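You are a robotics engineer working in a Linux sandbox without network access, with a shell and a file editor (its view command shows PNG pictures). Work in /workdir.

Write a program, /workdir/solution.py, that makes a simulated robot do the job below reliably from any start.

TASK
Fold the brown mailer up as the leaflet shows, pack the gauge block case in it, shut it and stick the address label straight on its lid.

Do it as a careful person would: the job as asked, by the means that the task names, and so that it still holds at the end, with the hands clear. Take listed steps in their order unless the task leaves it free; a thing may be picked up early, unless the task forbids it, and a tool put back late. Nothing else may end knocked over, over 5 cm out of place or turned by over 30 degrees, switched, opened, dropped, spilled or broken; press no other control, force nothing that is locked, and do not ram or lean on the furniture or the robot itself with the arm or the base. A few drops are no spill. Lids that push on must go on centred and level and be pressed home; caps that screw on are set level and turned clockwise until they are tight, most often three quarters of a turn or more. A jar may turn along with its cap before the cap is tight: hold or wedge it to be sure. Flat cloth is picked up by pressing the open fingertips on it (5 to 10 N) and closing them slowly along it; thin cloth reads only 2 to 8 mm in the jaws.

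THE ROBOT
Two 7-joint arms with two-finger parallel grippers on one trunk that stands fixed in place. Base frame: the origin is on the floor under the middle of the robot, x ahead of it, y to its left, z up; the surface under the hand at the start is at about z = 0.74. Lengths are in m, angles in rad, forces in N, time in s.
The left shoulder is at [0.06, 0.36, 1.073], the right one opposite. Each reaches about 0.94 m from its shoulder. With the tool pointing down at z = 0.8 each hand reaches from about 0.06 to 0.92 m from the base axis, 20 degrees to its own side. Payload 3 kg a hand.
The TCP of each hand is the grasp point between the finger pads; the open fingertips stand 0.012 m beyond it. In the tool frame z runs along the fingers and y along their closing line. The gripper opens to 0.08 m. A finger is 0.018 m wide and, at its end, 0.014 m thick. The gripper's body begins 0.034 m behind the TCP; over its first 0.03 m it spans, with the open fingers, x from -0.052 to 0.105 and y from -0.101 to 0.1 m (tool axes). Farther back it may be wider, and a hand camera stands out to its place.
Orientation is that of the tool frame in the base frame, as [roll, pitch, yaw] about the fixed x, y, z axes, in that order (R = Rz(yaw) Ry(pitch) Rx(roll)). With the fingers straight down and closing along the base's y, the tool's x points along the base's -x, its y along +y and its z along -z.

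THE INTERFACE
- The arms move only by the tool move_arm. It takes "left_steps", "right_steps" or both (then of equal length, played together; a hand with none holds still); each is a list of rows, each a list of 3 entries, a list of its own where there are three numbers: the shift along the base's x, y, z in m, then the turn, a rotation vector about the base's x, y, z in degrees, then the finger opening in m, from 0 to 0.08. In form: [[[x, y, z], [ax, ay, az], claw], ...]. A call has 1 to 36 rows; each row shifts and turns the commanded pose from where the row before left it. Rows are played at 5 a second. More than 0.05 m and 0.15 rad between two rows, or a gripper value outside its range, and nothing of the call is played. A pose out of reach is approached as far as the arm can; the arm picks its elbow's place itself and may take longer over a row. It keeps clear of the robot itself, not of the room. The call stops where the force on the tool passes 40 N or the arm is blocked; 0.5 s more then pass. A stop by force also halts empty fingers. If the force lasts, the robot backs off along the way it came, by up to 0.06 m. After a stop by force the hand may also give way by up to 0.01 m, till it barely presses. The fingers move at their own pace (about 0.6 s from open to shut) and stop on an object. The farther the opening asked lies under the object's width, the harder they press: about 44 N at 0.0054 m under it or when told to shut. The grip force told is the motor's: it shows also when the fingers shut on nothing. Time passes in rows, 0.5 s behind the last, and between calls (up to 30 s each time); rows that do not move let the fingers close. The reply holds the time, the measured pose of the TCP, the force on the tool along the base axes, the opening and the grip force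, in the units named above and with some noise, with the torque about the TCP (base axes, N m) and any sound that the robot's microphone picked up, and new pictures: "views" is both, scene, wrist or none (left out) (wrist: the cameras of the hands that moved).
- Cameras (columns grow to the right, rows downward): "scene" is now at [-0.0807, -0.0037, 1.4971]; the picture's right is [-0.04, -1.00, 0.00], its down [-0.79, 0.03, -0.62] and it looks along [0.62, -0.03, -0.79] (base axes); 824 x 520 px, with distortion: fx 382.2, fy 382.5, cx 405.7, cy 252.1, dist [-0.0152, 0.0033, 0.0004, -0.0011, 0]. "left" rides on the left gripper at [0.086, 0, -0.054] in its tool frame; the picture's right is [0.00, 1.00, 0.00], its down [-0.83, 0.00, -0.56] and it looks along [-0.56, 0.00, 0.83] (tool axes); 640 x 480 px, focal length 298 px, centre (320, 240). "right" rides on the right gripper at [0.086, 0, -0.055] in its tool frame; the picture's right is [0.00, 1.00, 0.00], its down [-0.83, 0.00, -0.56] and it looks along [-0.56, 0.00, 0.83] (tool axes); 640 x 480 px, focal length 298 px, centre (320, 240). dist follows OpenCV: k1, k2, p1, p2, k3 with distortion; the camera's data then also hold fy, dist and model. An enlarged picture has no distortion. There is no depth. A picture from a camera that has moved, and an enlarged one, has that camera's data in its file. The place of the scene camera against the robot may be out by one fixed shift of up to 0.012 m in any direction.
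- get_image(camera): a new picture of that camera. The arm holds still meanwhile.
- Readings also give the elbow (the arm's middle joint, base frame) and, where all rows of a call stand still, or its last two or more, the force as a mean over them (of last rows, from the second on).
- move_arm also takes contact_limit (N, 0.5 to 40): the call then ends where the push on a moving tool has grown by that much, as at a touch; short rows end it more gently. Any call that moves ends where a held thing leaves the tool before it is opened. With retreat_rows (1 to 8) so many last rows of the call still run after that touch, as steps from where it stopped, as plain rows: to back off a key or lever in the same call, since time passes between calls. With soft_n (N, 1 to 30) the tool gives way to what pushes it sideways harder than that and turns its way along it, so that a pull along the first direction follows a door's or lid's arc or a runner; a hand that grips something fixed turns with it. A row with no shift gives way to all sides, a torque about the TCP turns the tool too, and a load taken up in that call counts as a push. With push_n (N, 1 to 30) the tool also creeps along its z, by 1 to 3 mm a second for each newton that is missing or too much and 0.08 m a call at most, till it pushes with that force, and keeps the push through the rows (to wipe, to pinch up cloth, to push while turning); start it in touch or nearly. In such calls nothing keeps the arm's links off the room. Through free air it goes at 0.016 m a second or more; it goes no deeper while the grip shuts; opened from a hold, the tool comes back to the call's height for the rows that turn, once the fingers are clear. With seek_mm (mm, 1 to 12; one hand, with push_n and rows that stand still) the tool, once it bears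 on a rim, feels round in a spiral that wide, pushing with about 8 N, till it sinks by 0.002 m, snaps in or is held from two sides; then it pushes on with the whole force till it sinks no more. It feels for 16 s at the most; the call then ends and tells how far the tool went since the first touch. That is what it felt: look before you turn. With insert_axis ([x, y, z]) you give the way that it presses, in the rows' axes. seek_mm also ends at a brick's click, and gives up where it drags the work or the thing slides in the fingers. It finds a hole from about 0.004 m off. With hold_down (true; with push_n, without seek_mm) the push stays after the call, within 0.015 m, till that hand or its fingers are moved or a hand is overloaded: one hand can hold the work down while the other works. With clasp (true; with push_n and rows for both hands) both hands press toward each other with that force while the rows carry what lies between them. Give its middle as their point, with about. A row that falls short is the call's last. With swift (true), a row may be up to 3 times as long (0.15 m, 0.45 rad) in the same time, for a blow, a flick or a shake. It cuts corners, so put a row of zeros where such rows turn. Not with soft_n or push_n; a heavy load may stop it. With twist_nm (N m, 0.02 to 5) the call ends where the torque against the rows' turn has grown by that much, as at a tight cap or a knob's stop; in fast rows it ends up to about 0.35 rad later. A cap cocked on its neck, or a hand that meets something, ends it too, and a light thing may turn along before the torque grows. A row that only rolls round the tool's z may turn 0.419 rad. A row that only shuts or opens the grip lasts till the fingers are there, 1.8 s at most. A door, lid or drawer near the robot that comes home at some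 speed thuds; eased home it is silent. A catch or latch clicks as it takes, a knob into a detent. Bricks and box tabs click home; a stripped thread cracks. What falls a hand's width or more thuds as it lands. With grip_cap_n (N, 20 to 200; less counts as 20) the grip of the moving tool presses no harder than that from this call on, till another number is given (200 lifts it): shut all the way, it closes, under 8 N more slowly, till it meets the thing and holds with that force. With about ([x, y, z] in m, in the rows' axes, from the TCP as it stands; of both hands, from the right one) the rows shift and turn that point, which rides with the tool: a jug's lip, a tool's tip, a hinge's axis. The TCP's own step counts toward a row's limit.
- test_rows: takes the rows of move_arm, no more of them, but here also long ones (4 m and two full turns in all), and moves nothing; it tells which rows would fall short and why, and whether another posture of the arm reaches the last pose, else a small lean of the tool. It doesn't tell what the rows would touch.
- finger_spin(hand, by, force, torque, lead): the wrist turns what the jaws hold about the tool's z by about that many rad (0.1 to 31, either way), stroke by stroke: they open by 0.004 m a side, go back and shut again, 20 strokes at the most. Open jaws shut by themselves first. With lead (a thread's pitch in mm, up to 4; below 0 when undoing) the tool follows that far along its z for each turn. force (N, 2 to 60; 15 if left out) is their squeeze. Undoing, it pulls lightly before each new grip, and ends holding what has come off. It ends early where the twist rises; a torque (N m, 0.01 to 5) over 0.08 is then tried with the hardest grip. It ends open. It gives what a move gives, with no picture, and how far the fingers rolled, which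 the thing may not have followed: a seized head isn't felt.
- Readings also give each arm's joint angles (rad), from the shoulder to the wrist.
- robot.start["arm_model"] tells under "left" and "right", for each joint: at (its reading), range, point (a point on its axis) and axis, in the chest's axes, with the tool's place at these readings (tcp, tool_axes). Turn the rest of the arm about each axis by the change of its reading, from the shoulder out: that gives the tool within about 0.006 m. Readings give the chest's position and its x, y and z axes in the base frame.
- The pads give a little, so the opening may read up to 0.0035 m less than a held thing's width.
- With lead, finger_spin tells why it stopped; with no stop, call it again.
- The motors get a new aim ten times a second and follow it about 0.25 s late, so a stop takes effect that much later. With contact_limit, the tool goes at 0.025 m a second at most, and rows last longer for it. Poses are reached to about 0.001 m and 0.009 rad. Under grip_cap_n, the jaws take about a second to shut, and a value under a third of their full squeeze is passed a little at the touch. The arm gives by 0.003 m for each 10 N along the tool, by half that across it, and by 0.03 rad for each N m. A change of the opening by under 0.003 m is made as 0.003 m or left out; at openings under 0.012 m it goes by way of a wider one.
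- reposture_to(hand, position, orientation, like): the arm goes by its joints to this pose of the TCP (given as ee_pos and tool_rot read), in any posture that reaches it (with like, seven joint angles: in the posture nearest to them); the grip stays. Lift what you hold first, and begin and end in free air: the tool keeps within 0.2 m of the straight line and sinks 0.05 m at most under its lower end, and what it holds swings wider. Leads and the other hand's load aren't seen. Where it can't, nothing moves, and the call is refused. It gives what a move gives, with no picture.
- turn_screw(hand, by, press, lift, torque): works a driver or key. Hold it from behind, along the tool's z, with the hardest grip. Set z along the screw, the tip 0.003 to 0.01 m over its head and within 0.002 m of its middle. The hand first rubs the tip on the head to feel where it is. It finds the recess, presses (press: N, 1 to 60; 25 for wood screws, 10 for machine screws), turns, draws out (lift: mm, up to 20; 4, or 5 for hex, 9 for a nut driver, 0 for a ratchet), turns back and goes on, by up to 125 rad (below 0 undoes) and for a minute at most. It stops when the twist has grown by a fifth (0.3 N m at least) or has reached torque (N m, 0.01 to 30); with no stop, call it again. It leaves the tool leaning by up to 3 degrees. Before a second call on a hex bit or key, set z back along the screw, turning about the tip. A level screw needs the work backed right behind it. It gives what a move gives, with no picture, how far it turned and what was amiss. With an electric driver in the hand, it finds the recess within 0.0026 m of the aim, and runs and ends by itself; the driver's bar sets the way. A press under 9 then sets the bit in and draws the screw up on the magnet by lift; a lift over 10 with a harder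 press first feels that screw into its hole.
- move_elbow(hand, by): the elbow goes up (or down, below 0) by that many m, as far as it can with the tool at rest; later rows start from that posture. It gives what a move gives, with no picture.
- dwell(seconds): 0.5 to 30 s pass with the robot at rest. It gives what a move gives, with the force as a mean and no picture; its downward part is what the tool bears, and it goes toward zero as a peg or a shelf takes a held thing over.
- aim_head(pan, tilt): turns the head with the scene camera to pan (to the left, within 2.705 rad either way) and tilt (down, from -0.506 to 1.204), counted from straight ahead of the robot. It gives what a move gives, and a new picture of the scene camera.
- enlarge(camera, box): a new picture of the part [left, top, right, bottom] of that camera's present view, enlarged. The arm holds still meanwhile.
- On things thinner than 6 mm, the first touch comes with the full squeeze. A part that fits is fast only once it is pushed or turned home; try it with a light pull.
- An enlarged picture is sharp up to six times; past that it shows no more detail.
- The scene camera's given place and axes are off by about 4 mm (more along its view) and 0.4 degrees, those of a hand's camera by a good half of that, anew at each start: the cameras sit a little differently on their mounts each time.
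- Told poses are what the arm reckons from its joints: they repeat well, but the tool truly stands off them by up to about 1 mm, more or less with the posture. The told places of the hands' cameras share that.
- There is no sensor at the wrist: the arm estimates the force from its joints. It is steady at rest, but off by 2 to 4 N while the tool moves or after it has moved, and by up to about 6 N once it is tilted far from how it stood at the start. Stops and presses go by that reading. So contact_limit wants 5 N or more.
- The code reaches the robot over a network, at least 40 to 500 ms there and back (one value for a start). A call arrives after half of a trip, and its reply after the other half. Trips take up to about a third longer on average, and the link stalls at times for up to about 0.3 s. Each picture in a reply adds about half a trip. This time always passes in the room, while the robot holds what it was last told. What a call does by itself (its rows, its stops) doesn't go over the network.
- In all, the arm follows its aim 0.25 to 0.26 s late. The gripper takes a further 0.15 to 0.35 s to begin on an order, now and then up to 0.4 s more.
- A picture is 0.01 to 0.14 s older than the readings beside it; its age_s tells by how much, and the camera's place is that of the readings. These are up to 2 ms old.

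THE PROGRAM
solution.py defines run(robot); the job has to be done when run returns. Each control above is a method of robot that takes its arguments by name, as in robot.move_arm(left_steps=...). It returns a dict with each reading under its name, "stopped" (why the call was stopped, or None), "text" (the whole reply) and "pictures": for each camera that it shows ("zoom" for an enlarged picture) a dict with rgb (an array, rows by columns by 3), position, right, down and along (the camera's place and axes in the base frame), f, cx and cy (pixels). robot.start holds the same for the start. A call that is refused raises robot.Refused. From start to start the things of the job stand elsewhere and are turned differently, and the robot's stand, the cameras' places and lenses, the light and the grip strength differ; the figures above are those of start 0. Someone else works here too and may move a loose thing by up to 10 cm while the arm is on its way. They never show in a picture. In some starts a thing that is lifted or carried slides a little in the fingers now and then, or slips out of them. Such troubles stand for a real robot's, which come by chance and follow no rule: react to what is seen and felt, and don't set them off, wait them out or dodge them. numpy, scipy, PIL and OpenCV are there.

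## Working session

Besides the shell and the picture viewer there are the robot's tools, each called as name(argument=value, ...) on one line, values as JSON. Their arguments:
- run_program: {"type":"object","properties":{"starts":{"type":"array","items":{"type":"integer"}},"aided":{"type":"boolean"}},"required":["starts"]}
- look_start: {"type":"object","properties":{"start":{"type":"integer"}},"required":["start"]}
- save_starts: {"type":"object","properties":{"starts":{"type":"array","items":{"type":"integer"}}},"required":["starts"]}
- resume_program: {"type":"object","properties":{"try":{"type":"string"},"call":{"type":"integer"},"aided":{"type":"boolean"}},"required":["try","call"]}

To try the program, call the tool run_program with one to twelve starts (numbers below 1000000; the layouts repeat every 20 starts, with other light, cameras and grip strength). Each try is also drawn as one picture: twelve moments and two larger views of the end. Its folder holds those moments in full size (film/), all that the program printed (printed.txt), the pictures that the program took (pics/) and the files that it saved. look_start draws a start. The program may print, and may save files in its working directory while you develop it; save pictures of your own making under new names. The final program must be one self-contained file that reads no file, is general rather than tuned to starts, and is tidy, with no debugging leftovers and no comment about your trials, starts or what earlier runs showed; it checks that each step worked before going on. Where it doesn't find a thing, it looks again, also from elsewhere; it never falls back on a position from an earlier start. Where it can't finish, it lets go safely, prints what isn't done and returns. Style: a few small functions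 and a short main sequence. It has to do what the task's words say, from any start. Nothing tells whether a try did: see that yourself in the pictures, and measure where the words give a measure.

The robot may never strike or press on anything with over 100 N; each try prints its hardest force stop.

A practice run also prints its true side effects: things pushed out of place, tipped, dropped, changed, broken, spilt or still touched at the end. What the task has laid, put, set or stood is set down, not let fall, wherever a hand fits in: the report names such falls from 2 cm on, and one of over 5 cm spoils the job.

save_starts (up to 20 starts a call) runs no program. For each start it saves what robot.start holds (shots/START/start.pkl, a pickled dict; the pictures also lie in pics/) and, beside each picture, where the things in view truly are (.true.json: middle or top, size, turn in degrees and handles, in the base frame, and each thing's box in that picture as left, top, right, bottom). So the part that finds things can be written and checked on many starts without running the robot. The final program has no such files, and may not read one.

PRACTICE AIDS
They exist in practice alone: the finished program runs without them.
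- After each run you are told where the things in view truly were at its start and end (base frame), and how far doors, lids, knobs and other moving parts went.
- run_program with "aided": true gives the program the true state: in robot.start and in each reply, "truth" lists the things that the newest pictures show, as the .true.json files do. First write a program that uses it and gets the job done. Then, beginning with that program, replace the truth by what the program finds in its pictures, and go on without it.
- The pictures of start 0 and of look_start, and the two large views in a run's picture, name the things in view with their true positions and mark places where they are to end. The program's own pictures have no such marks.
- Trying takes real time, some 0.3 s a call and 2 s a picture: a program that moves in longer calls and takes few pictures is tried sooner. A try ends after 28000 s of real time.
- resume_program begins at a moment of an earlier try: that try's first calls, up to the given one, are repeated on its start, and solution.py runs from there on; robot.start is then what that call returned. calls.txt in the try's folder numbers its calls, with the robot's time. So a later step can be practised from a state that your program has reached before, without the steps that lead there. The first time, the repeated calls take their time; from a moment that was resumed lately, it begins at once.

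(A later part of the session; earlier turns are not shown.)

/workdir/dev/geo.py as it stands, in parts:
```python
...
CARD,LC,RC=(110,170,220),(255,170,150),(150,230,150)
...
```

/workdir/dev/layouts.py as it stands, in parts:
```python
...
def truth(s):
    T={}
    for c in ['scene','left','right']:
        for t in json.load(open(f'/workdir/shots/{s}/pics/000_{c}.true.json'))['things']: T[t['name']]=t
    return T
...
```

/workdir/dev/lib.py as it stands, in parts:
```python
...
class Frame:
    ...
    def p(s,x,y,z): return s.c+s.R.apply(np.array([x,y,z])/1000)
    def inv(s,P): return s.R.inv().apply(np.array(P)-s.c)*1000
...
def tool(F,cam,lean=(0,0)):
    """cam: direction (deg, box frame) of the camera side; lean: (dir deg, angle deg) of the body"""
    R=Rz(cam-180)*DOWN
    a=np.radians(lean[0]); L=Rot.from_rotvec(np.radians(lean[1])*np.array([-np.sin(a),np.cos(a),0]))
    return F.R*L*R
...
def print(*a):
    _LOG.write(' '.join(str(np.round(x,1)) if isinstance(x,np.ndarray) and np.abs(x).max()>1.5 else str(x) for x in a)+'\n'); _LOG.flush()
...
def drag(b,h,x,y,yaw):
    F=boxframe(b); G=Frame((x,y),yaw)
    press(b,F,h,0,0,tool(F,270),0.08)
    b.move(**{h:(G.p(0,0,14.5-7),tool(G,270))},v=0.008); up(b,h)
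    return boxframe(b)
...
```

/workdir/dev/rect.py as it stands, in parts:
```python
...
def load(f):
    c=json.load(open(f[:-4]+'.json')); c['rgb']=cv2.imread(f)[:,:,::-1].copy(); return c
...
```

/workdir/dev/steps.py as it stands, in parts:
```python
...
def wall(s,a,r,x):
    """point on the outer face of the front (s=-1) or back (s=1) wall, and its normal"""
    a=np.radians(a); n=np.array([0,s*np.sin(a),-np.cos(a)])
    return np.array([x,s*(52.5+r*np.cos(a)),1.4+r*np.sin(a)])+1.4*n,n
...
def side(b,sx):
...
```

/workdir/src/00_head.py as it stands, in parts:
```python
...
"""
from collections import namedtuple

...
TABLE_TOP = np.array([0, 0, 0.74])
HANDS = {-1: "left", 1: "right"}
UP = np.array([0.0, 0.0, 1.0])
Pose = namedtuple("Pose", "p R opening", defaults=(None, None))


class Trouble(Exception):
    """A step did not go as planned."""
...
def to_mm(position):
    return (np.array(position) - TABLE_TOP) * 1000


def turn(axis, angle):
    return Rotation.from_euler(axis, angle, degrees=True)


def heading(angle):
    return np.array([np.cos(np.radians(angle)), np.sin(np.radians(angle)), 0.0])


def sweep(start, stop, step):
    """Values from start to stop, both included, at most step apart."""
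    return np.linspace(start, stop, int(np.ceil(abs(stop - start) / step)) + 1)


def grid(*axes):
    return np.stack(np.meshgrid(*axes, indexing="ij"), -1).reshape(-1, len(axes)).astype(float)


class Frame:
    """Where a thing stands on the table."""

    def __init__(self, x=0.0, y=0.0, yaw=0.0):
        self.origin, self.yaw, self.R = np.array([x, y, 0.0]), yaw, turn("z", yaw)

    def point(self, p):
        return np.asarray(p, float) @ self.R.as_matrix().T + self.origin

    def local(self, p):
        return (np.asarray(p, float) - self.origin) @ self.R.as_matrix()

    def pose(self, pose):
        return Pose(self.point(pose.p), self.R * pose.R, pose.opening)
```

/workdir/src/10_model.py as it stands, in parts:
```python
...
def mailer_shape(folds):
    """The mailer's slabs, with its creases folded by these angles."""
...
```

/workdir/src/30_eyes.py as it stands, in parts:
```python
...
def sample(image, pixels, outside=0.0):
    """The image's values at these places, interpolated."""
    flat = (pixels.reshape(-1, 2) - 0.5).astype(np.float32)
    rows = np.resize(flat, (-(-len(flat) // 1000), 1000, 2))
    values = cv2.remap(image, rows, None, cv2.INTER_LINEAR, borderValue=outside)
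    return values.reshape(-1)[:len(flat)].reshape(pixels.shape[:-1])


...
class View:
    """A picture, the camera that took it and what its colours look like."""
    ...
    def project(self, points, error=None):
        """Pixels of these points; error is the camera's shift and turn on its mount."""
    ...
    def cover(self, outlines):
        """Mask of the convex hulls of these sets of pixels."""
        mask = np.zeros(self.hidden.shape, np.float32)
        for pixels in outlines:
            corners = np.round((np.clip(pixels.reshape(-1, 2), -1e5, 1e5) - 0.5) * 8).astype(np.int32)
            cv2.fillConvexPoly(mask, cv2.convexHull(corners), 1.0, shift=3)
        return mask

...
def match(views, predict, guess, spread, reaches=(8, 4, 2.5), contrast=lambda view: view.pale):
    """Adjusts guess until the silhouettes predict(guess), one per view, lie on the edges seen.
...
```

View /workdir/dev/m.png

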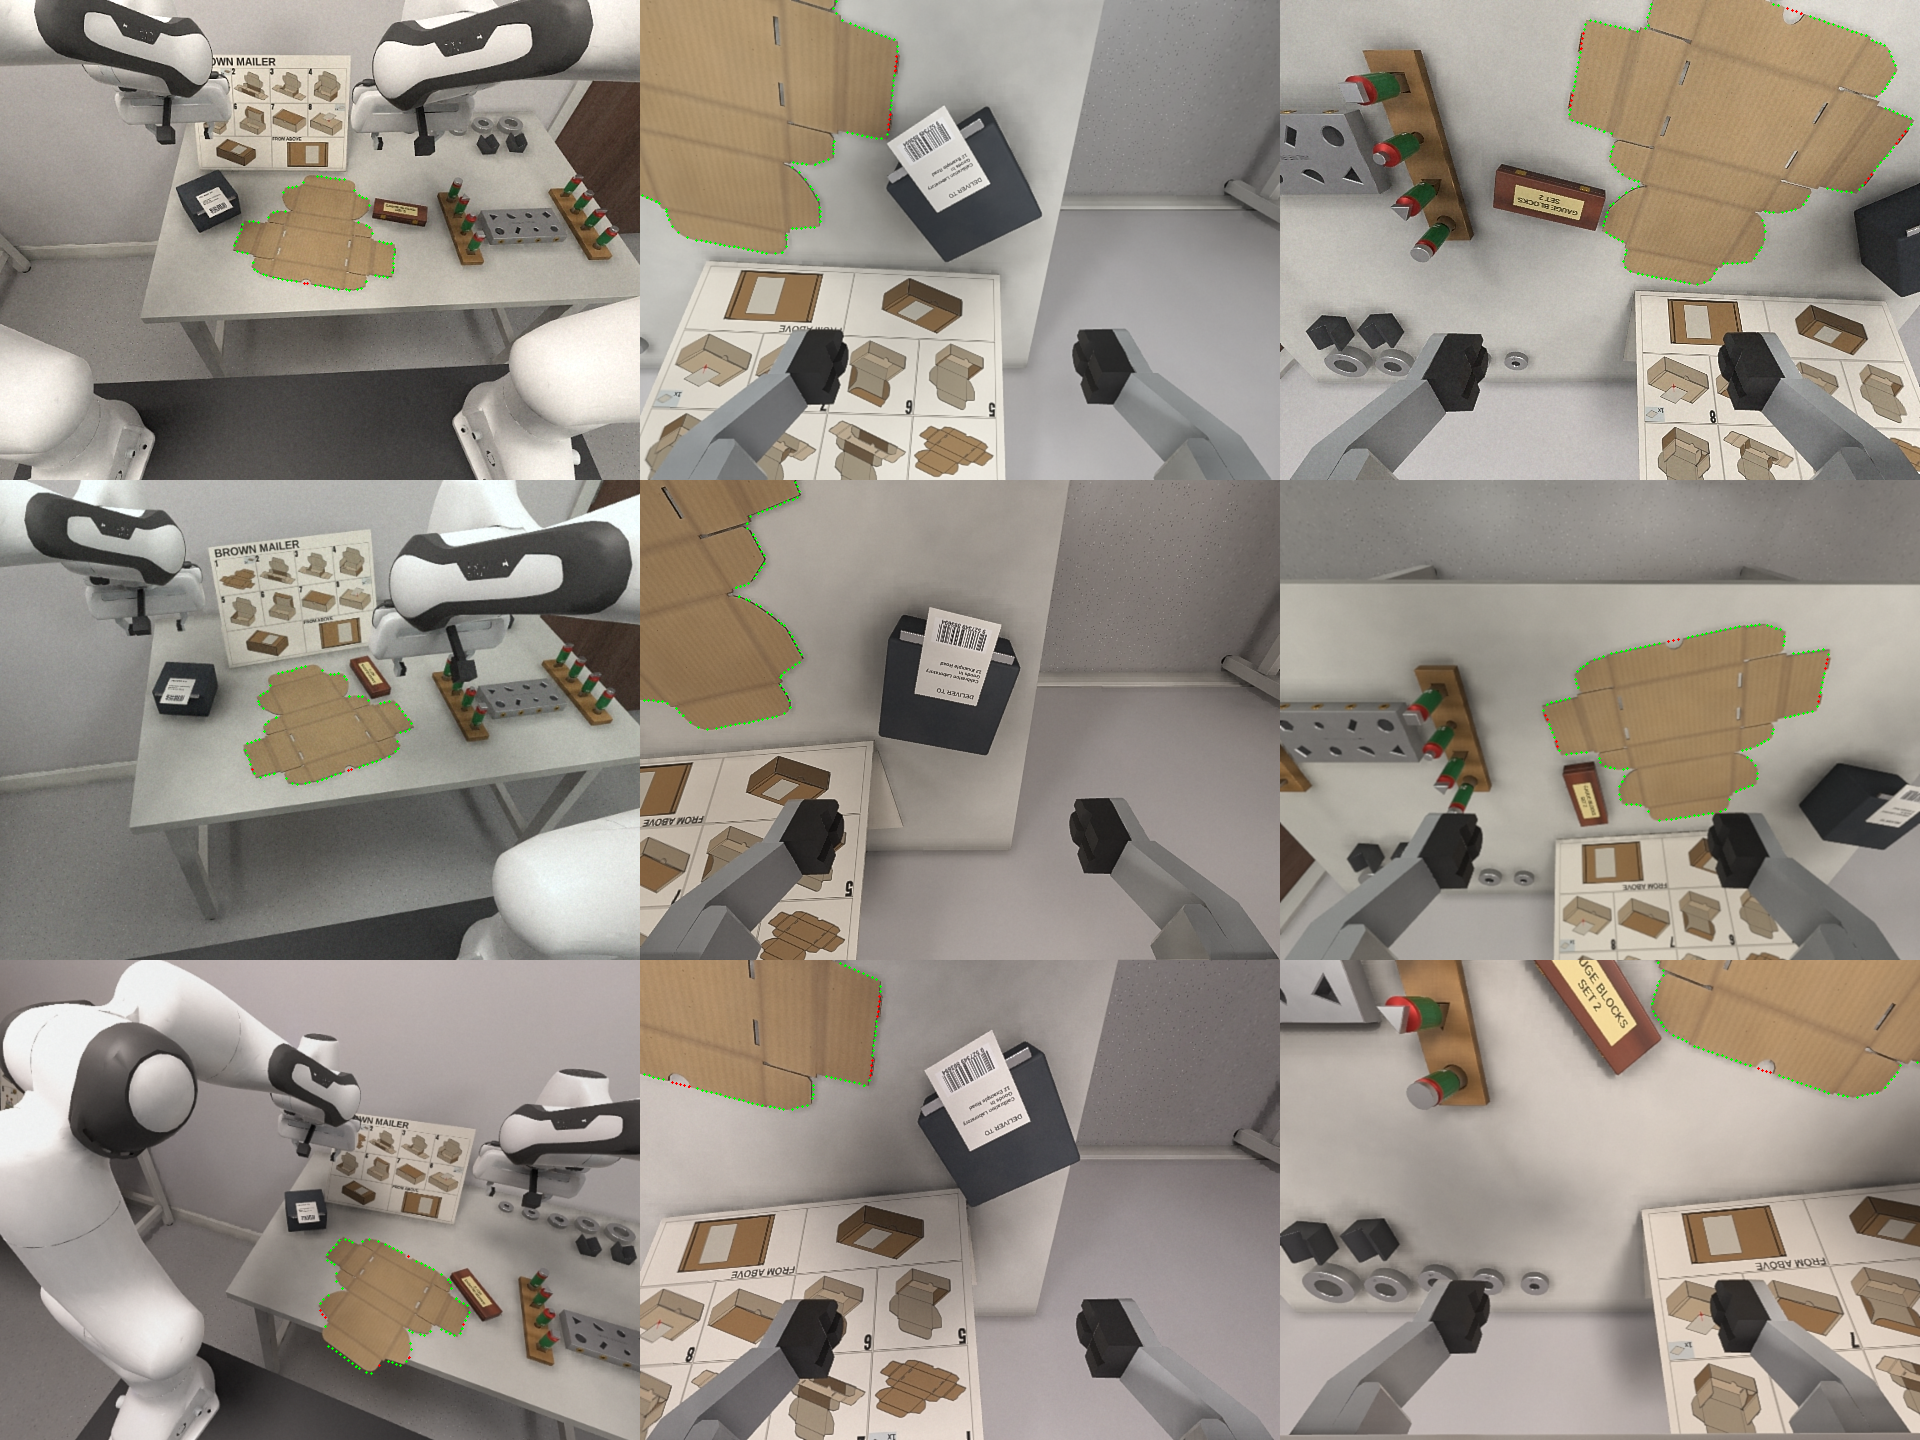

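```bash
cd /workdir; cat > src/35_room.py <<'E'
class Room:
    """The table's front edge and how high things stand on it, apart from those given as slabs."""

    CELL, CORNER, SIZE = 5, np.array([100, -750]), (180, 280)

    def __init__(self, view, slabs):
        self.edge, self.slant = self.front_edge(view)
        lines = cv2.morphologyEx(view.light, cv2.MORPH_BLACKHAT, np.ones((5, 5))) > 0.12
        things = (view.light < -0.85) | (view.card + view.maroon > 0.6) | lines
        known = cv2.dilate(view.cover([view.project(s) for s in slabs]), np.ones((7, 7)))
        things = cv2.morphologyEx(np.float32(things & (known == 0)), cv2.MORPH_CLOSE, np.ones((15, 15)))
        things = cv2.morphologyEx(things, cv2.MORPH_OPEN, np.ones((4, 4)))
        cells = grid(*map(np.arange, self.SIZE)) * self.CELL + self.CORNER
        standing, heights = self.behind_edge(cells) > 25, np.zeros(len(cells), np.float32)
        for z in range(0, 260, 10):
            standing &= sample(things, view.project(np.c_[cells, np.full(len(cells), z)])) > 0.5
            heights += 10 * standing
        self.heights = heights.reshape(self.SIZE)

    @staticmethod
    def front_edge(view):
        """Where the bright top ends: x at y = 0, and its change with y."""
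        xs, ys, best = np.arange(150.0, 500, 2), sweep(-400, 200, 5), (-1,)
        for slant in sweep(-0.12, 0.12, 0.005):
            spots = grid(xs, ys, [0])
            spots[:, 0] += slant * spots[:, 1]
            light = sample(view.light, view.project(spots)).reshape(len(xs), len(ys))
            rise = np.clip(light[4:] - light[:-4], -0.2, 0.2).mean(1) + np.minimum(np.median(light[4:], axis=1), 0) / 4
            best = max(best, (rise.max(), xs[rise.argmax() + 2], slant))
        return best[1:]

    def behind_edge(self, points):
        return points[..., 0] - self.edge - self.slant * points[..., 1]


E
cat > dev/v3.py <<'E'
import sys,pickle,time; sys.path.insert(0,'/workdir/dev')
for f in ('00_head','10_model','30_eyes','35_room'): exec(open(f'/workdir/src/{f}.py').read())
from layouts import truth
tiles=[]
for s in range(20):
    st=pickle.load(open(f'shots/{s}/start.pkl','rb')); T=truth(s); t0=time.time()
    err={c:np.zeros(6) for c in('scene','left','right')}
    V=[View(c,st['pictures'][c],err) for c in err]
    fr=lambda t:np.array([t['centre'][0]*1e3,t['centre'][1]*1e3,t['yaw']])
    sh=list(mailer_shape({}).values()); q=fr(T['brown mailer'])
    def pred(x): return [[v.project(Frame(*q).point(a),x) for a in sh] for v in V[:1]]
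    err['scene'],g=match(V[:1],pred,np.zeros(6),np.array([8,8,8,.4,.4,.4]),(16,8,4,2.5))
    R=Room(V[0],[Frame(*q).point(a) for a in sh]+[Frame(*fr(T['gauge block case'])).point(CASE)])
    cells=grid(*map(np.arange,R.SIZE))*5+R.CORNER; u=V[0].project(np.c_[cells,0*cells[:,0]])
    im=np.stack([sample(V[0].picture['rgb'][...,k].astype(np.float32),u) for k in(2,1,0)],-1).reshape(*R.SIZE,3).astype(np.uint8)
    col=cv2.applyColorMap(R.heights.clip(0,255).astype(np.uint8),cv2.COLORMAP_JET); m=R.heights>0; im[m]=col[m]*.7+im[m]*.3
    im[np.abs(R.behind_edge(cells)).reshape(R.SIZE)<2.6]=(0,0,255)
    tiles.append(cv2.resize(im[::-1,::-1],None,fx=1.6,fy=1.6)); print(s,R.edge,round(R.slant,3),round(time.time()-t0,1),end='; ')
cv2.imwrite('dev/m.png',np.vstack([np.hstack(tiles[i:i+4]) for i in range(0,20,4)]))
E
python3 dev/v3.py
```

```text
0 298.0 0.005 0.5; 1 398.0 0.0 0.6; 2 398.0 0.01 0.5; 3 298.0 0.005 0.5; 4 348.0 0.01 0.5; 5 344.0 -0.005 0.4; 6 244.0 0.0 0.5; 7 396.0 0.0 0.4; 8 246.0 0.005 0.4; 9 396.0 0.0 0.4; 10 246.0 0.01 0.4; 11 298.0 0.0 0.5; 12 398.0 0.005 0.4; 13 248.0 0.0 0.5; 14 286.0 -0.005 0.5; 15 348.0 0.005 0.5; 16 298.0 0.0 0.5; 17 298.0 0.01 0.5; 18 164.0 -0.01 0.5; 19 398.0 0.005 0.5; 
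```

View /workdir/dev/m.png

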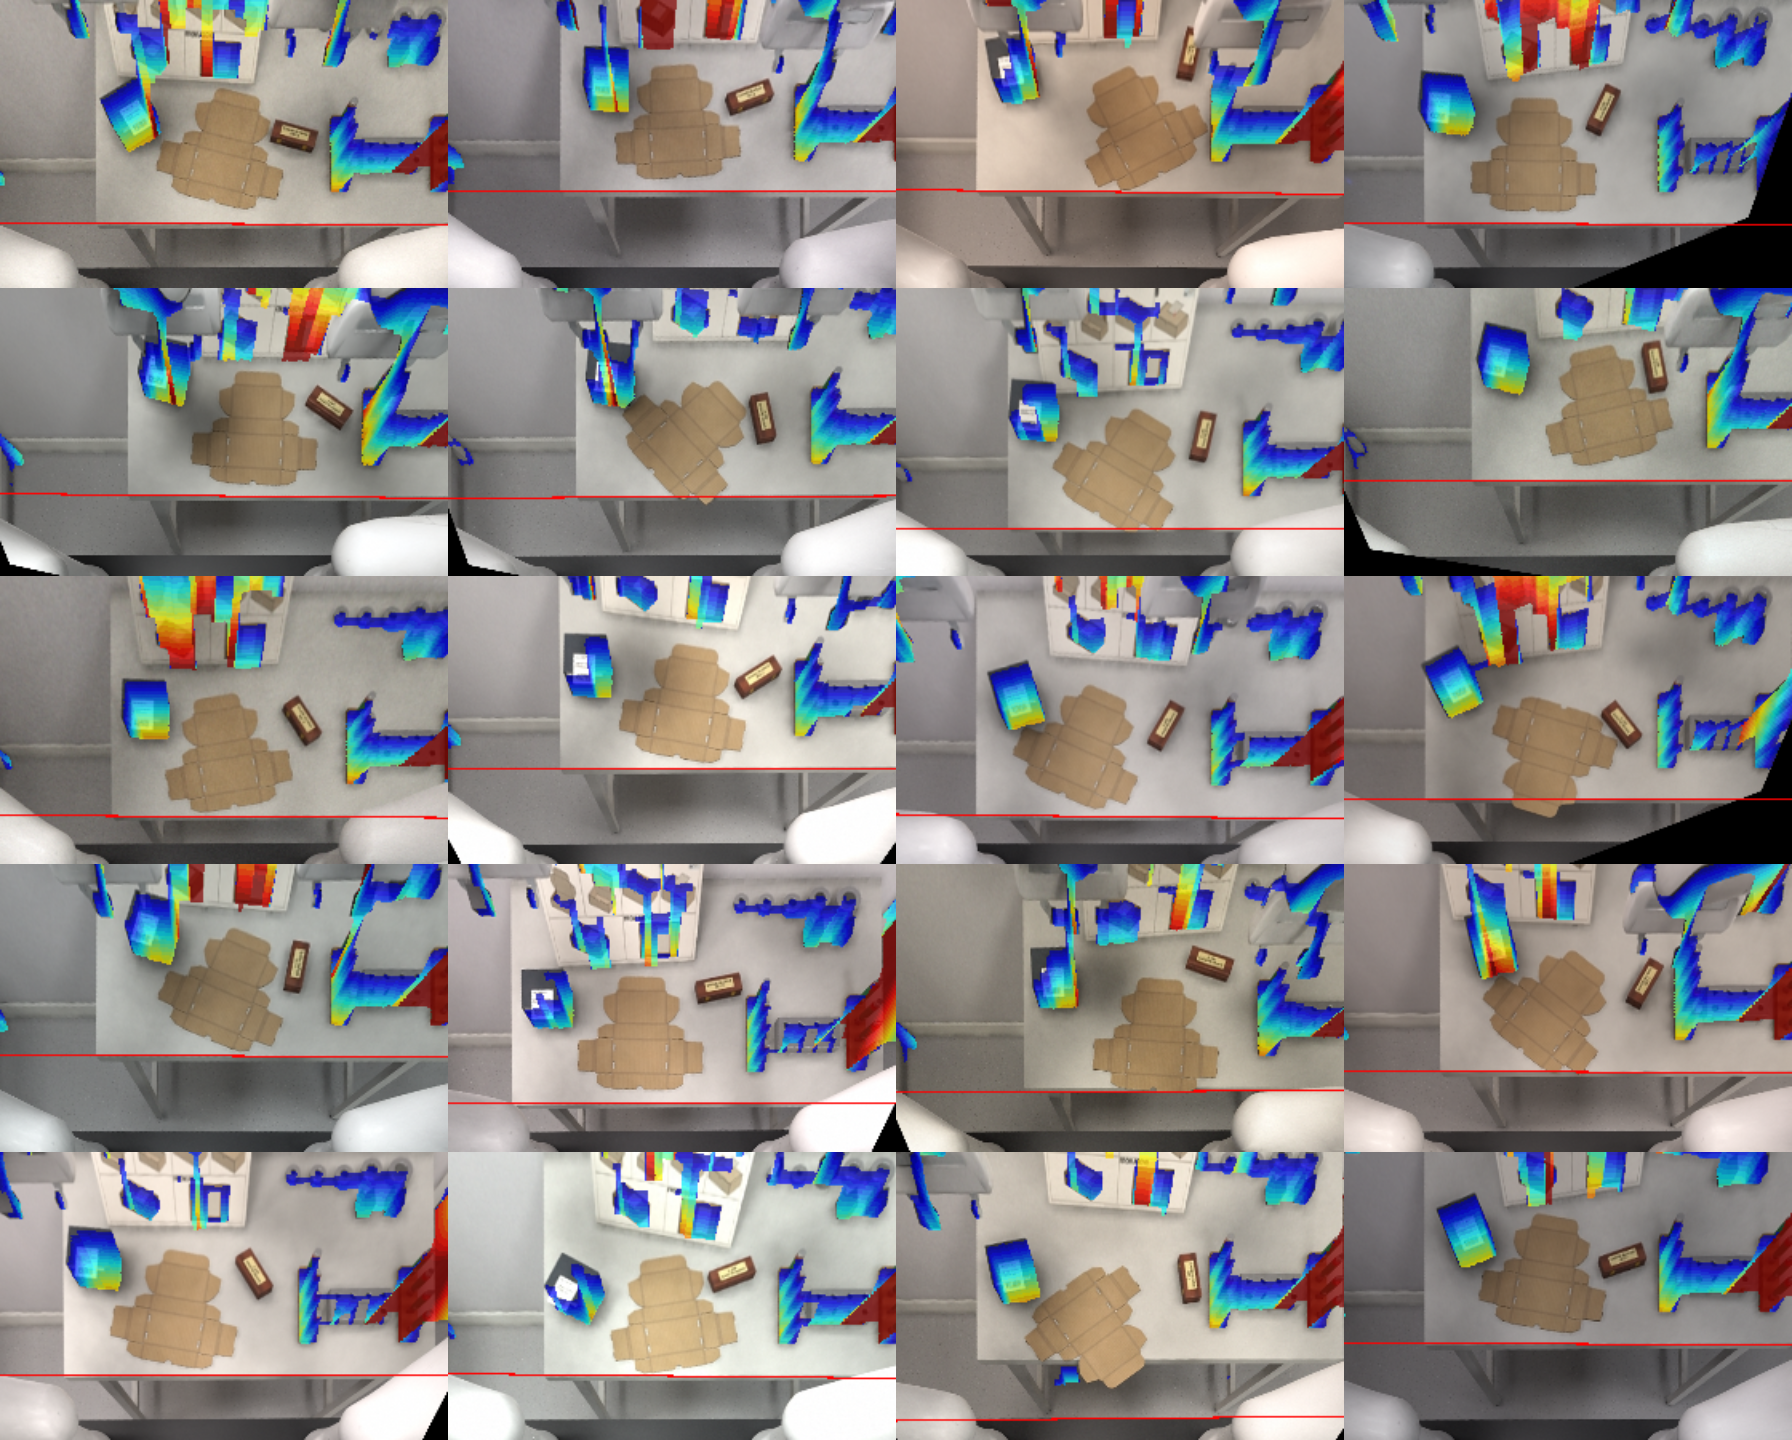

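```bash
cd /workdir/src; df -h /workdir | tail -1
python3 - <<'E'
s=open('00_head.py').read()
s=s.replace('HANDS = {-1: "left", 1: "right"}','LEFT, RIGHT = -1, 1\nHANDS = {LEFT: "left", RIGHT: "right"}')
s=s.replace('''Pose = namedtuple("Pose", "p R opening", defaults=(None, None))
''','''FINGERTIP, FINGER_WIDTH, FINGER_THICKNESS = 12, 18, 13.8
HOVER = 260
''')
s=s.replace('''class Frame:''','''class Pose(namedtuple("Pose", "p R opening", defaults=(None,))):
    """A hand's TCP, orientation and opening (None leaves the opening as it is)."""

    def moved(self, x=0, y=0, z=0):
        return self._replace(p=self.p + [x, y, z])

    def backed(self, distance):
        return self._replace(p=self.p - self.R.apply([0, 0, distance]))

    def raised(self, height):
        return self.moved(z=max(0, height - self.p[2]))

    def opened(self, opening):
        return self._replace(opening=opening)


class Frame:''')
s+='''def tool(camera, toward=0, lean=0):
    """Fingers down, the hand's camera out along one heading, the hand leaning toward another."""
    return Rotation.from_rotvec(np.radians(lean) * heading(toward + 90)) * turn("z", camera) * turn("x", 180)


def mirror(side, angle):
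    """A heading given for the right side, as it is on this side."""
    return angle if side == RIGHT else 180 - angle


def tip_at(point, R, opening=0, offset=(0, 0)):
    """The pose with the fingertips' middle, or a spot offset from it in tool axes, at this point."""
    return Pose(np.array(point, float) - R.apply([*offset, FINGERTIP]), R, opening)


def against(point, normal, R, opening=0, finger=0, depth=0):
    """The pose in which the fingertips (or finger -1 or 1 alone) lie against a surface at this point."""
    m = R.inv().apply(normal)
    half = FINGER_THICKNESS / 2 if finger else FINGER_THICKNESS + opening / 2
    gap = FINGER_WIDTH / 2 * abs(m[0]) + half * abs(m[1]) + max(0, depth * m[2])
    return tip_at(point + gap * normal, R, opening, (0, finger * (opening + FINGER_THICKNESS) / 2))


'''
open('00_head.py','w').write(s)
E
cat > 20_arms.py <<'E'
# ---------------------------------------------------------------- moving

class Link:
    """The robot, its latest readings and its two hands."""

    def __init__(self, robot):
        self.robot, self.state, self.clicks = robot, robot.start, 0
        self.hands = {side: Hand(self, side) for side in HANDS}

    def call(self, control, **arguments):
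        try:
            self.state = {**self.state, **getattr(self.robot, control)(**arguments)}
        except self.robot.Refused as refusal:
            raise Trouble(f"{control} was refused: {refusal}") from None
        self.clicks += sum(line.count("click") for line in self.state["text"].splitlines() if "heard" in line)
        return self.state

    def wait(self, seconds):
        self.call("dwell", seconds=seconds)

    def play(self, paths, step=40, **options):
        """Moves the hands together through their poses, by at most step mm a row."""
        rows = {hand: hand.rows(poses, step) for hand, poses in paths.items()}
        length = max(map(len, rows.values()))
        for hand, own in rows.items():
            own += [[[0, 0, 0], [0, 0, 0], own[-1][2]]] * (length - len(own))
        try:
            for first in range(0, length, 36):
                reply = self.call("move_arm", **{f"{hand.name}_steps": own[first:first + 36] for hand, own in rows.items()},
                                  **options)
                hitch = [line for line in reply["text"].splitlines() if any(w in line for w in ("reach", "meet", "short"))]
                if reply["stopped"] or hitch:
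                    raise Trouble(reply["stopped"] or hitch[0])
        except Trouble:
            self.wait(1)
            for hand in self.hands.values():
                hand.aim = hand.measured().opened(hand.aim.opening)
            raise


class Hand:
    """One arm. Its poses are given in the frame that it was last prepared for."""

    def __init__(self, link, side):
        self.link, self.side, self.name = link, side, HANDS[side]
        self.model = link.robot.start["arm_model"][self.name]
        self.frame, self.aim = Frame(), self.measured()

    def reading(self, name):
        return np.array(self.link.state[f"{self.name}_{name}"])

    def measured(self):
        return Pose(to_mm(self.reading("ee_pos")), Rotation.from_euler("xyz", self.reading("tool_rot")),
                    1000 * float(self.reading("gripper_width")))

    def force(self):
        return self.frame.R.inv().apply(self.reading("contact_force"))

    @property
    def here(self):
        return Pose(self.frame.local(self.aim.p), self.frame.R.inv() * self.aim.R)

    def between(self, start, end, step, swing):
        """Poses from start to end; the hand spins the way round that its wrist allows."""
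        def lean_and_spin(R):
            z = R.apply(UP)
            axis = np.cross(-UP, z)
            lean = axis / max(np.linalg.norm(axis), 1e-9) * np.arctan2(np.linalg.norm(axis), -z[2])
            x = (Rotation.from_rotvec(-lean) * R).apply([1, 0, 0])
            lowest = np.radians(60) * self.side
            return np.r_[lean, (np.arctan2(x[1], x[0]) - lowest) % (2 * np.pi) + lowest]

        first = lean_and_spin(start.R)
        change = lean_and_spin(end.R) - first
        count = max(np.linalg.norm(end.p - start.p) / step, (np.linalg.norm(change[:3]) + abs(change[3])) / swing)
        for share in sweep(0, 1, 1 / max(count - 1e-3, 1))[1:]:
            *lean, spin = first + share * change
            yield Pose(start.p + share * (end.p - start.p), Rotation.from_rotvec(lean) * tool(np.degrees(spin)), end.opening)

    def rows(self, poses, step):
        rows = []
        for target in poses:
            for pose in self.between(self.aim, self.frame.pose(target), step, 0.12):
                opening = float(min(self.aim.opening if pose.opening is None else pose.opening, 80))
                rows.append([((pose.p - self.aim.p) / 1000).tolist(),
                             (pose.R * self.aim.R.inv()).as_rotvec(degrees=True).tolist(), opening / 1000])
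                self.aim = pose.opened(opening)
        return rows

    def go(self, *poses, step=40, **options):
        self.link.play({self: poses}, step, **options)

    def jaws(self, opening, rows=2, **options):
        self.go(*[self.here.opened(opening)] * rows, **options)

    def chain(self, angles):
        """For each set of joint angles: TCP and joint places (m, base frame), tool axes and Jacobian."""
        matrix, shift = np.tile(np.eye(3), (len(angles), 1, 1)), np.tile(self.link.state["chest position"], (len(angles), 1))
        joints, axes = [], []
        for angle, at, point, axis in zip(angles.T, self.model["at"], self.model["point"], self.model["axis"]):
            joints.append(matrix @ point + shift)
            axes.append(matrix @ axis)
            matrix = matrix @ Rotation.from_rotvec(np.outer(angle - at, axis)).as_matrix()
            shift = joints[-1] - matrix @ point
        tcp, joints, axes = matrix @ self.model["tcp"] + shift, np.stack(joints, 1), np.stack(axes, 1)
        jacobian = np.concatenate([np.cross(axes, tcp[:, None] - joints), axes], 2).transpose(0, 2, 1)
        return tcp, joints, matrix @ np.transpose(self.model["tool_axes"]), jacobian

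    def steer(self, angles, pose, damping=1e-5):
        """One step toward the pose, as the arm would take it, and how easy the posture is (1 is ample)."""
        tcp, joints, axes, jacobian = self.chain(angles)
        miss = np.c_[pose.p / 1000 + TABLE_TOP - tcp, (pose.R * Rotation.from_matrix(axes).inv()).as_rotvec()]
        square = jacobian @ jacobian.transpose(0, 2, 1)
        change = (jacobian.transpose(0, 2, 1) @ np.linalg.solve(square + damping * np.eye(6), miss[..., None]))[..., 0]
        low, high = np.transpose(self.model["range"])
        ease = np.min([np.minimum(angles - low, high - angles).min(1) / 0.3,
                       np.sqrt(np.linalg.eigvalsh(square)[:, 0].clip(0)) / 0.07,
                       (-self.side * joints[:, 3, 1] - 0.2) / 0.15, (joints[:, 3, 2] - 1.0) / 0.1,
                       (3.0 - angles[:, 3]) / 0.3, 2 - np.linalg.norm(miss, axis=1) / 0.003], axis=0)
        return angles + change / np.maximum(1, np.abs(change).max(1, keepdims=True) / 0.3), ease

    def posture(self, frame, path):
        """The joint angles at the path's start from which it is followed most easily, and that ease."""
        path = [frame.pose(pose) for pose in path]
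        angles = np.array([[-0.2 - 1.2 * out, 0.3 + 1.2 * out, 0.4 + 1.2 * out, 2.4, -1.5 * out, 1, spin]
                           for out in sweep(0, 1, 0.125) for spin in (-2.8, -1.5, 0, 1.4)])
        for damping in [1e-3] * 18 + [1e-5] * 7:
            angles, ease = self.steer(angles, path[0], damping)
        first = angles
        for start, end in zip(path, path[1:]):
            for pose in self.between(start, end, 20, 0.08):
                angles, now = self.steer(self.steer(angles, pose)[0], pose)
                ease = np.minimum(ease, now)
        best = np.argmax(np.minimum(ease, 1.2) - 0.01 * np.abs(first - self.reading("joint angles")).sum(1))
        return first[best], ease[best]

    def prepare(self, frame, path, out=0):
        """Brings the hand high over the path's start (and out to its side), ready to follow the path."""
        self.rise()
        self.frame = frame
        hover = path[0].raised(HOVER).moved(x=self.side * out)
        angles, _ = self.posture(frame, [hover, path[0].raised(HOVER), *path])
        self.jaws(path[0].opening, 1)
        goal = frame.pose(hover)
        self.link.call("reposture_to", hand=self.name, position=(goal.p / 1000 + TABLE_TOP).tolist(),
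                       orientation=goal.R.as_euler("xyz").tolist(), like=angles.tolist())
        self.aim = self.measured().opened(path[0].opening)

    def rise(self):
        if self.aim.p[2] < HOVER - 5:
            self.go(self.here.raised(HOVER), step=30)

    def descend(self, pose):
        self.go(pose.raised(self.here.p[2]), pose)

    def reach(self, pose):
        """Comes down and then in along the fingers."""
        self.descend(pose.backed(60))
        self.go(pose, step=15)

    def press(self, pose, force, drag=(0, 0)):
        """Holds down what the fingertips just touch in this pose, pulling it sideways with drag (N)."""
        self.descend(pose.moved(z=4))
        self.go(pose.moved(z=2), step=1)
        free = self.force()
        self.go(pose.moved(z=-3), step=1)
        for _ in range(4):
            excess = self.force() - free - [-drag[0], -drag[1], force]
            if abs(excess[2]) < 2:
                return
            self.go(self.here.moved(*np.clip(0.28 * excess, -4, 4)), step=1)
        if excess[2] < -force / 2:
            raise Trouble("there is nothing under the fingers")

    def feel_table(self, pose):
        """By how much the table lies above the fingertips in this pose; -2 beyond its edge."""
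        self.descend(pose.moved(z=5))
        self.go(pose.moved(z=3), step=1)
        free = self.force()
        self.go(pose.moved(z=-3), step=0.7)
        return self.measured().p[2] - pose.p[2] if (self.force() - free)[2] > 3 else -2

    def pinch(self, pose, sink):
        """Takes an upright piece of card and leans on it a little."""
        self.reach(pose)
        self.jaws(0)
        if not 0.5 < self.measured().opening < 8:
            raise Trouble("the card is not between the fingers")
        self.go(self.here.moved(z=-sink), step=1)

    def let_go(self, sink):
        self.go(self.here.moved(z=sink))
        self.jaws(30)
        self.go(self.here.backed(60), step=15)


E
cat > 40_fold.py <<'E'
# ---------------------------------------------------------------- hand poses on the mailer

def holding(x, y, R, opening, z=CARD):
    """The lowest edge of the fingertips on this spot."""
    return tip_at((x, y, z), R, opening, (-FINGER_WIDTH / 2 * np.sign(np.round(R.as_matrix()[2, 0], 2)), 0))


def on_flap(side):
    return holding(side * 160, 0, tool(mirror(side, 0), mirror(side, 0), 27), 60)


def arc(hinge, radius, angle):
    """Distance from the mailer's middle and height of a spot on a panel hinged to the floor."""
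    return hinge + radius * np.cos(np.radians(angle)), CARD / 2 + radius * np.sin(np.radians(angle))


def at_front(distance, z, x):
    """The shut fingers' face toward the front wall."""
    return tip_at((x, -distance, z), tool(180), 0, (0, FINGER_THICKNESS))


def at_side(side, distance, z):
    """The inner of the open fingers with its face toward a side wall."""
    return tip_at((side * distance, -24, z), tool(270), 48, (0, side * (FINGER_THICKNESS + 24)))


def on_front(side, angle):
    """The open fingers astride the front wall, the hand leaning out to its side."""
    stand = turn("x", 90 - angle)
    return Pose(stand.apply([side * 52, 0, 36]) + [0, -52.5, CARD / 2], stand * tool(mirror(side, 0), mirror(side, 0), 28), 30)


def under_lid(angle):
    """The fingers' sides under the far edge of the lid, which rises with the back wall."""
    y, z = arc(52.5, 194.5, angle)
    pose = tip_at((10, y + 1, z), tool(90, 90, np.interp(angle, [30, 90], [0, 35])), 60, (-9.5, 0))
    return pose.backed(-np.interp(angle, [12, 20, 60, 98], [30, 30, 22, 18]))


def behind_back(angle, radius):
    y, z = arc(52.5, radius, angle)
    normal = turn("x", angle).apply(-UP)
    spot = np.array([np.interp(radius, [40, 170], [-15, 10]), y, z]) + CARD / 2 * normal
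    return against(spot, normal, tool(90, 90, 35), 60).moved(z=-np.interp(angle, [110, 130, 156], [0, 1, 5]))


def outside_flap(side, hinge, end, angle, radius, z):
    """A spot on the outer face of an ear or wing that swings in from the front (end -1) or back, and its normal."""
    cos, sin = heading(angle)[:2]
    normal = np.array([side * sin, end * cos, 0])
    return np.array([side * (hinge[0] + radius * cos), end * (hinge[1] - radius * sin), z]) + CARD / 2 * normal, normal


def at_back_ear(side, angle):
    camera = mirror(side, np.interp(angle, [-30, 0, 45, 90, 130], [355, 330, 300, 285, 270]))
    return against(*outside_flap(side, (85, 52.5), 1, angle, 34, 26), tool(camera, camera, 33), 80, side, 10)


def at_front_ear(side, angle):
    R = tool(270, mirror(side, np.interp(angle, [-45, 30], [290, 340])), 20)
    return against(*outside_flap(side, (85, 52.5), -1, angle, 37, 14), R)


def over_liner(side, angle):
    """The inner finger on the liner of an upright side wall, which has rolled in by this angle."""
    cos, sin = heading(angle)[:2]
    normal, rim = np.array([side * cos, 0, sin]), heading(min(angle, 90))
    radius = np.interp(angle, [15, 30, 60, 90, 115], [35, 34, 31, 35, 36])
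    spot = np.array([side * (88 - 6.7 * rim[1] - radius * sin), -24, 50.7 + 6.7 * rim[0] + radius * cos])
    return against(spot + CARD / 2 * normal, normal, tool(270), 48, side)


def astride_side(side, z, opening, twist=0):
    return Pose(np.array([side * 85.3, -24, z]), tool(270 - side * twist), opening)


def at_wing(side, angle):
    camera = mirror(side, np.interp(angle, [30, 150], [360, 335]))
    return against(*outside_flap(side, (77, 53.5), 1, angle, 33, 116), tool(camera, camera, 35), 0, 0, 12)


def on_tuck(side, y):
    return Pose(np.array([side * 10, y, 174.0]), tool(mirror(side, 0), mirror(side, 0), 28), 35)


def outside_lid(lid, radius, tuck=None):
    """A spot on the outer face of the lid, or of its tuck flap, and its normal."""
    spot, swing = np.array([0, 52.5, 50.2]), turn("x", lid)
    if tuck is not None:
        spot, swing = spot + swing.apply([0, 0, 101.7]), turn("x", lid + tuck)
    return spot + swing.apply([0, CARD / 2, radius]), swing.apply([0, 1, 0])


def over_tuck(angle):
    """The fingertips pressing on the tuck flap's edge, so that it keels over."""
    spot, normal = outside_lid(4 * min(angle / 20, 1), 43.5, angle)
    pose = tip_at(spot - CARD / 2 * normal + [10, 0, 0], tool(270, 270, np.interp(angle, [50, 128], [0, 42])))
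    return pose.backed(np.interp(angle, [0, 70], [0.5, 1.4]) - np.interp(angle, [0, 15, 50, 90], [4, 6, 4, 1.5]))


def behind_lid(angle, gap=0):
    spot, normal = outside_lid(angle, np.interp(angle, [0, 40], [60, 50]))
    return tip_at(spot + gap * normal, tool(90, 90, np.interp(angle, [0, 45], [36, 14])), 50, (-9, 0))


def before_tuck(lid, angle, gap=0):
    spot, normal = outside_lid(lid, 34, angle)
    return tip_at(spot + gap * normal, tool(270, 270, 28), 40, (np.interp(lid + angle, [108, 128], [9, -9]), 0))


E
cat > 50_steps.py <<'E'
# ---------------------------------------------------------------- folding

SETTING_TIME = 6


def raise_front(job):
    """The left hand lifts the front wall by friction on its edge while the right one holds the blank."""
    holder, hand = job.hands[RIGHT], job.hands[LEFT]
    hold, start = holding(45, 56, tool(0, 0, 27), 80), at_front(106, 0, -24)
    lift = [at_front(*np.add(arc(52.5, np.interp(a, [25, 45, 90], [44, 45, 46]), a), (-0.6, 0.45)), -24) for a in sweep(4, 92, 4)]
    job.prepare({holder: [hold], hand: [start, *lift]}, out=40)
    holder.press(hold, 25, (0, -8))
    table = hand.feel_table(start)
    hand.go(at_front(106, table + 1.3, -24), at_front(101, table + 1.3, -24), at_front(96.5, table + 2, -24), step=1)
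    hand.go(*lift)
    hand.go(*lift[-3:-10:-2], at_front(95, 36, -24), at_front(100, 60, -24), step=8)
    job.expect({"front": 47})


def crease_front(job, top=156):
    holder, hand = job.hands[RIGHT], job.hands[LEFT]
    hold = holding(55, 88, tool(0, 0, 27), 80)
    push = [at_front(*arc(52.5, 38, a), -30) for a in sweep(job.folds["front"], top, 4)]
    start = push[0].moved(y=-16)
    job.prepare({holder: [hold], hand: [start, *push]}, out=40)
    holder.press(hold, 20, (0, -3))
    hand.descend(start)
    hand.go(*push, step=10)
    job.link.wait(SETTING_TIME)
    hand.go(*[at_front(*arc(52.5, 38, a), -30) for a in sweep(top - 4, 72, 8)], at_front(70, 80, -30), step=10)
    job.expect({"front": 92})


def crack_back(job):
    """Tips the floor up against the held back wall, so that wall and lid stay off the table."""
    holder, hand = job.hands[RIGHT], job.hands[LEFT]
    hold, grip = holding(62, 74, tool(90, 60, 14), 0), on_front(LEFT, job.folds["front"])
    hinge = np.array([0, 52.5, CARD / 2])

    def tipped(angle):
        return Pose(hinge + turn("x", -angle).apply(grip.p - UP - hinge), turn("x", -angle) * grip.R)

    job.prepare({hand: [grip.backed(60), grip, tipped(20), tipped(42)], holder: [hold]}, out=40)
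    hand.pinch(grip, 2)
    holder.press(hold, 22)
    hand.go(*map(tipped, sweep(2, 42, 2)))
    job.link.wait(4)
    hand.go(*map(tipped, sweep(39, 24, 3)))
    holder.go(hold.moved(18, 26, 45), hold.moved(48, 96, 125), step=20)
    hand.go(*map(tipped, sweep(21, 0, 3)))
    hand.let_go(1.5)
    job.expect({"back": 21})


def crease_back(job, top=154):
    holder, hand = job.hands[LEFT], job.hands[RIGHT]
    lift = [under_lid(a) for a in sweep(job.folds["back"] - 6, 98, 3)]
    slide = [behind_back(100, r) for r in sweep(172, 38, 8)]
    push = [behind_back(a, 38) for a in sweep(103, top, 3)]
    job.prepare({holder: [on_flap(LEFT)], hand: [lift[0].moved(y=4), *lift, *slide, *push]})
    holder.press(on_flap(LEFT), 20)
    hand.descend(lift[0].moved(y=4))
    hand.go(*lift, *slide, *push)
    job.link.wait(SETTING_TIME)
    hand.go(*[behind_back(a, 38) for a in sweep(top - 4, 75, 5)])
    hand.go(hand.here._replace(p=np.array([-15, 120, 55])), hand.here._replace(p=np.array([0, 150, 230])), step=15)
    job.expect({"back": 91})


def overbend(hand, pose_at, start, top, rest):
    """Folds a flap well past square, lets the crease set and eases off."""
    hand.reach(pose_at(start))
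    hand.go(*map(pose_at, sweep(start, top, 6)[1:]))
    hand.link.wait(SETTING_TIME)
    hand.go(*map(pose_at, sweep(top - 8, rest, 8)))


def fold_ears(job, side, top=154):
    holder, hand = job.hands[-side], job.hands[side]
    ears = [(partial(at_back_ear, side), -32), (partial(at_front_ear, side), -50)]
    path = [pose for pose_at, start in ears for pose in (pose_at(start).backed(60), *map(pose_at, sweep(start, top, 20)))]
    job.prepare({holder: [on_flap(-side)], hand: path})
    holder.press(on_flap(-side), 20)
    for pose_at, start in ears:
        overbend(hand, pose_at, start, top, 80)
        hand.go(hand.here.moved(z=70), step=20)
    job.expect({f"{hand.name} back ear": 90, f"{hand.name} front ear": 90})


def roll_side(job, side):
    """Curls the liner, raises the side wall round the ears, rolls the liner over them and seats its tabs."""
    holder, hand, at = job.hands[-side], job.hands[side], partial(at_side, side)
    grip = on_front(-side, job.folds["front"])
    curl = [at(*np.add(arc(141, 49, a), (0, 0.45))) for a in sweep(4, 72, 4)]
    uncurl = [at(*arc(141, np.interp(a, [24, 68], [60, 50]), a)) for a in sweep(64, 24, 8)]
    lift = [at(*np.add(arc(88, np.interp(a, [18, 40], [101, 97]), a), (1, -17))) for a in (*sweep(20, 40, 2), *sweep(44, 60, 4))]
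    stand = [at(*arc(88, np.interp(a, [54, 110], [83, 76]), a)) for a in sweep(58, 110, 4)]
    roll = [over_liner(side, a) for a in sweep(60, 115, 5)]
    close = [astride_side(side, np.interp(w, [24, 48], [36, roll[-1].p[2]]), w).moved(x=side * (4.7 - w / 2))
             for w in sweep(44, 24, 4) for _ in range(3)]
    job.prepare({holder: [grip.backed(60), grip], hand: [at(200, 0), *stand, *roll, *close]}, out=40)
    holder.pinch(grip, 2)
    table = hand.feel_table(at(200, 0))
    hand.go(at(200, table + 1.3), at(195, table + 1.3), at(190.5, table + 1.9), step=1)
    hand.go(*curl, *uncurl, at(198, 14))
    hand.go(at(188, 14), *lift[:11], step=4)
    hand.go(*lift[11:], *stand)
    hand.go(*roll, *close)
    seat_tabs(hand)
    holder.let_go(1.5)
    job.expect({f"{hand.name} {part}": 90 for part in ("wall", "rim", "liner")})


def seat_tabs(hand):
    """Squeezes the rolled wall and presses its rim down with the palm until both tabs click into the floor."""
    at, link = partial(astride_side, hand.side), hand.link
    link.clicks = 0
    hand.go(at(24, 24), step=3)
    hand.jaws(16, 3)
    hand.jaws(10, 3)
    hand.go(at(10, 10), step=1)
    for _ in range(4):
        if link.clicks >= 2:
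            break
        hand.jaws(0, 5, grip_cap_n=20)
        hand.go(*[at(10, 0, twist) for twist in (2, 4, 2, 0, -2, 0)])
        hand.go(at(9.6, 0, 1), at(9.4, 13, 1), at(9.2, 13, 0.5), at(9, 13), at(9.5, 13), at(10, 13))
    hand.go(at(24, 13), step=3, grip_cap_n=200)
    hand.jaws(20)
    hand.go(at(90, 20), step=15)


def fold_wing(job, side, top=162):
    holder, hand = job.hands[-side], job.hands[side]
    grip = on_tuck(-side, job.shape()["tuck"][..., 1].mean())
    path = [at_wing(side, a) for a in sweep(-24, top, 12)]
    job.prepare({hand: [path[0].backed(60), *path], holder: [grip.backed(60), grip]}, out=70)
    holder.pinch(grip, 2.5)
    overbend(hand, partial(at_wing, side), -24, top, 78)
    hand.go(hand.here.backed(60), hand.here.backed(60).moved(side * 100, 0, 100), step=20)
    holder.let_go(1.5)
    holder.go(holder.here.moved(-side * 100, 0, 30))
    job.expect({f"{hand.name} wing": 92})


def fold_tuck(job, top=108):
    hand = job.hands[RIGHT]
    path = [over_tuck(a) for a in (*sweep(0, 39, 3), *sweep(43, top, 4))]
    job.prepare({hand: [path[0].backed(60), *path]})
    hand.reach(path[0].backed(8))
    hand.go(path[0], step=2)
    hand.go(*path)
    job.link.wait(SETTING_TIME)
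    hand.go(*map(over_tuck, sweep(top - 8, 64, 8)))
    job.expect({"tuck": 63})


def shut_lid(job, bend=110):
    """The left hand swings the lid down while the right one keeps the tuck flap behind the front wall."""
    hand, guide, rest = job.hands[LEFT], job.hands[RIGHT], job.folds["tuck"] + 3
    angles = sweep(4.5, 75, 1.5)
    swing = [behind_lid(a) for a in angles]
    tucking = [before_tuck(a - 2, np.interp(a, [68, 75], [bend, 105])) for a in angles]
    home = [behind_lid(a) for a in sweep(76, 97, 1)]
    job.prepare({hand: [behind_lid(0, 5).backed(60), *swing, *home], guide: [before_tuck(2, rest, 5).backed(60), *tucking]})
    hand.reach(behind_lid(0, 5))
    guide.reach(before_tuck(2, rest, 5))
    job.link.play({hand: [behind_lid(3)], guide: [before_tuck(2, a) for a in sweep(rest, bend, 4)]})
    job.link.play({hand: swing, guide: tucking})
    guide.go(guide.here.moved(0, -30, 20), step=10)
    hand.go(*home)
    job.link.wait(SETTING_TIME)
    hand.go(*map(behind_lid, sweep(95, 70, 3)))
    guide.go(guide.here.moved(0, -40, 40))
    job.expect({"lid": 90, "tuck": 90})


E
sed -i 's/^from collections import namedtuple/from collections import namedtuple\nfrom functools import partial/' 00_head.py
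python3 - <<'E'
import numpy as np
from scipy.spatial.transform import Rotation as Rot
DOWN=Rot.from_euler('xyz',[np.pi,0,np.pi])
print(((Rot.from_euler('z',30-180,degrees=True)*DOWN).inv()*Rot.from_euler('z',30,degrees=True)*Rot.from_euler('x',180,degrees=True)).magnitude(), DOWN.apply([0,1,0]), (Rot.from_euler('z',90,degrees=True)*DOWN).apply([0,1,0]))
E
```

```text
/dev/vda        252G  2.0G   80G   3% /
5.551115123125783e-17 [1.2246468e-16 1.0000000e+00 1.2246468e-16] [-1.00000000e+00  2.22044605e-16  1.22464680e-16]
```

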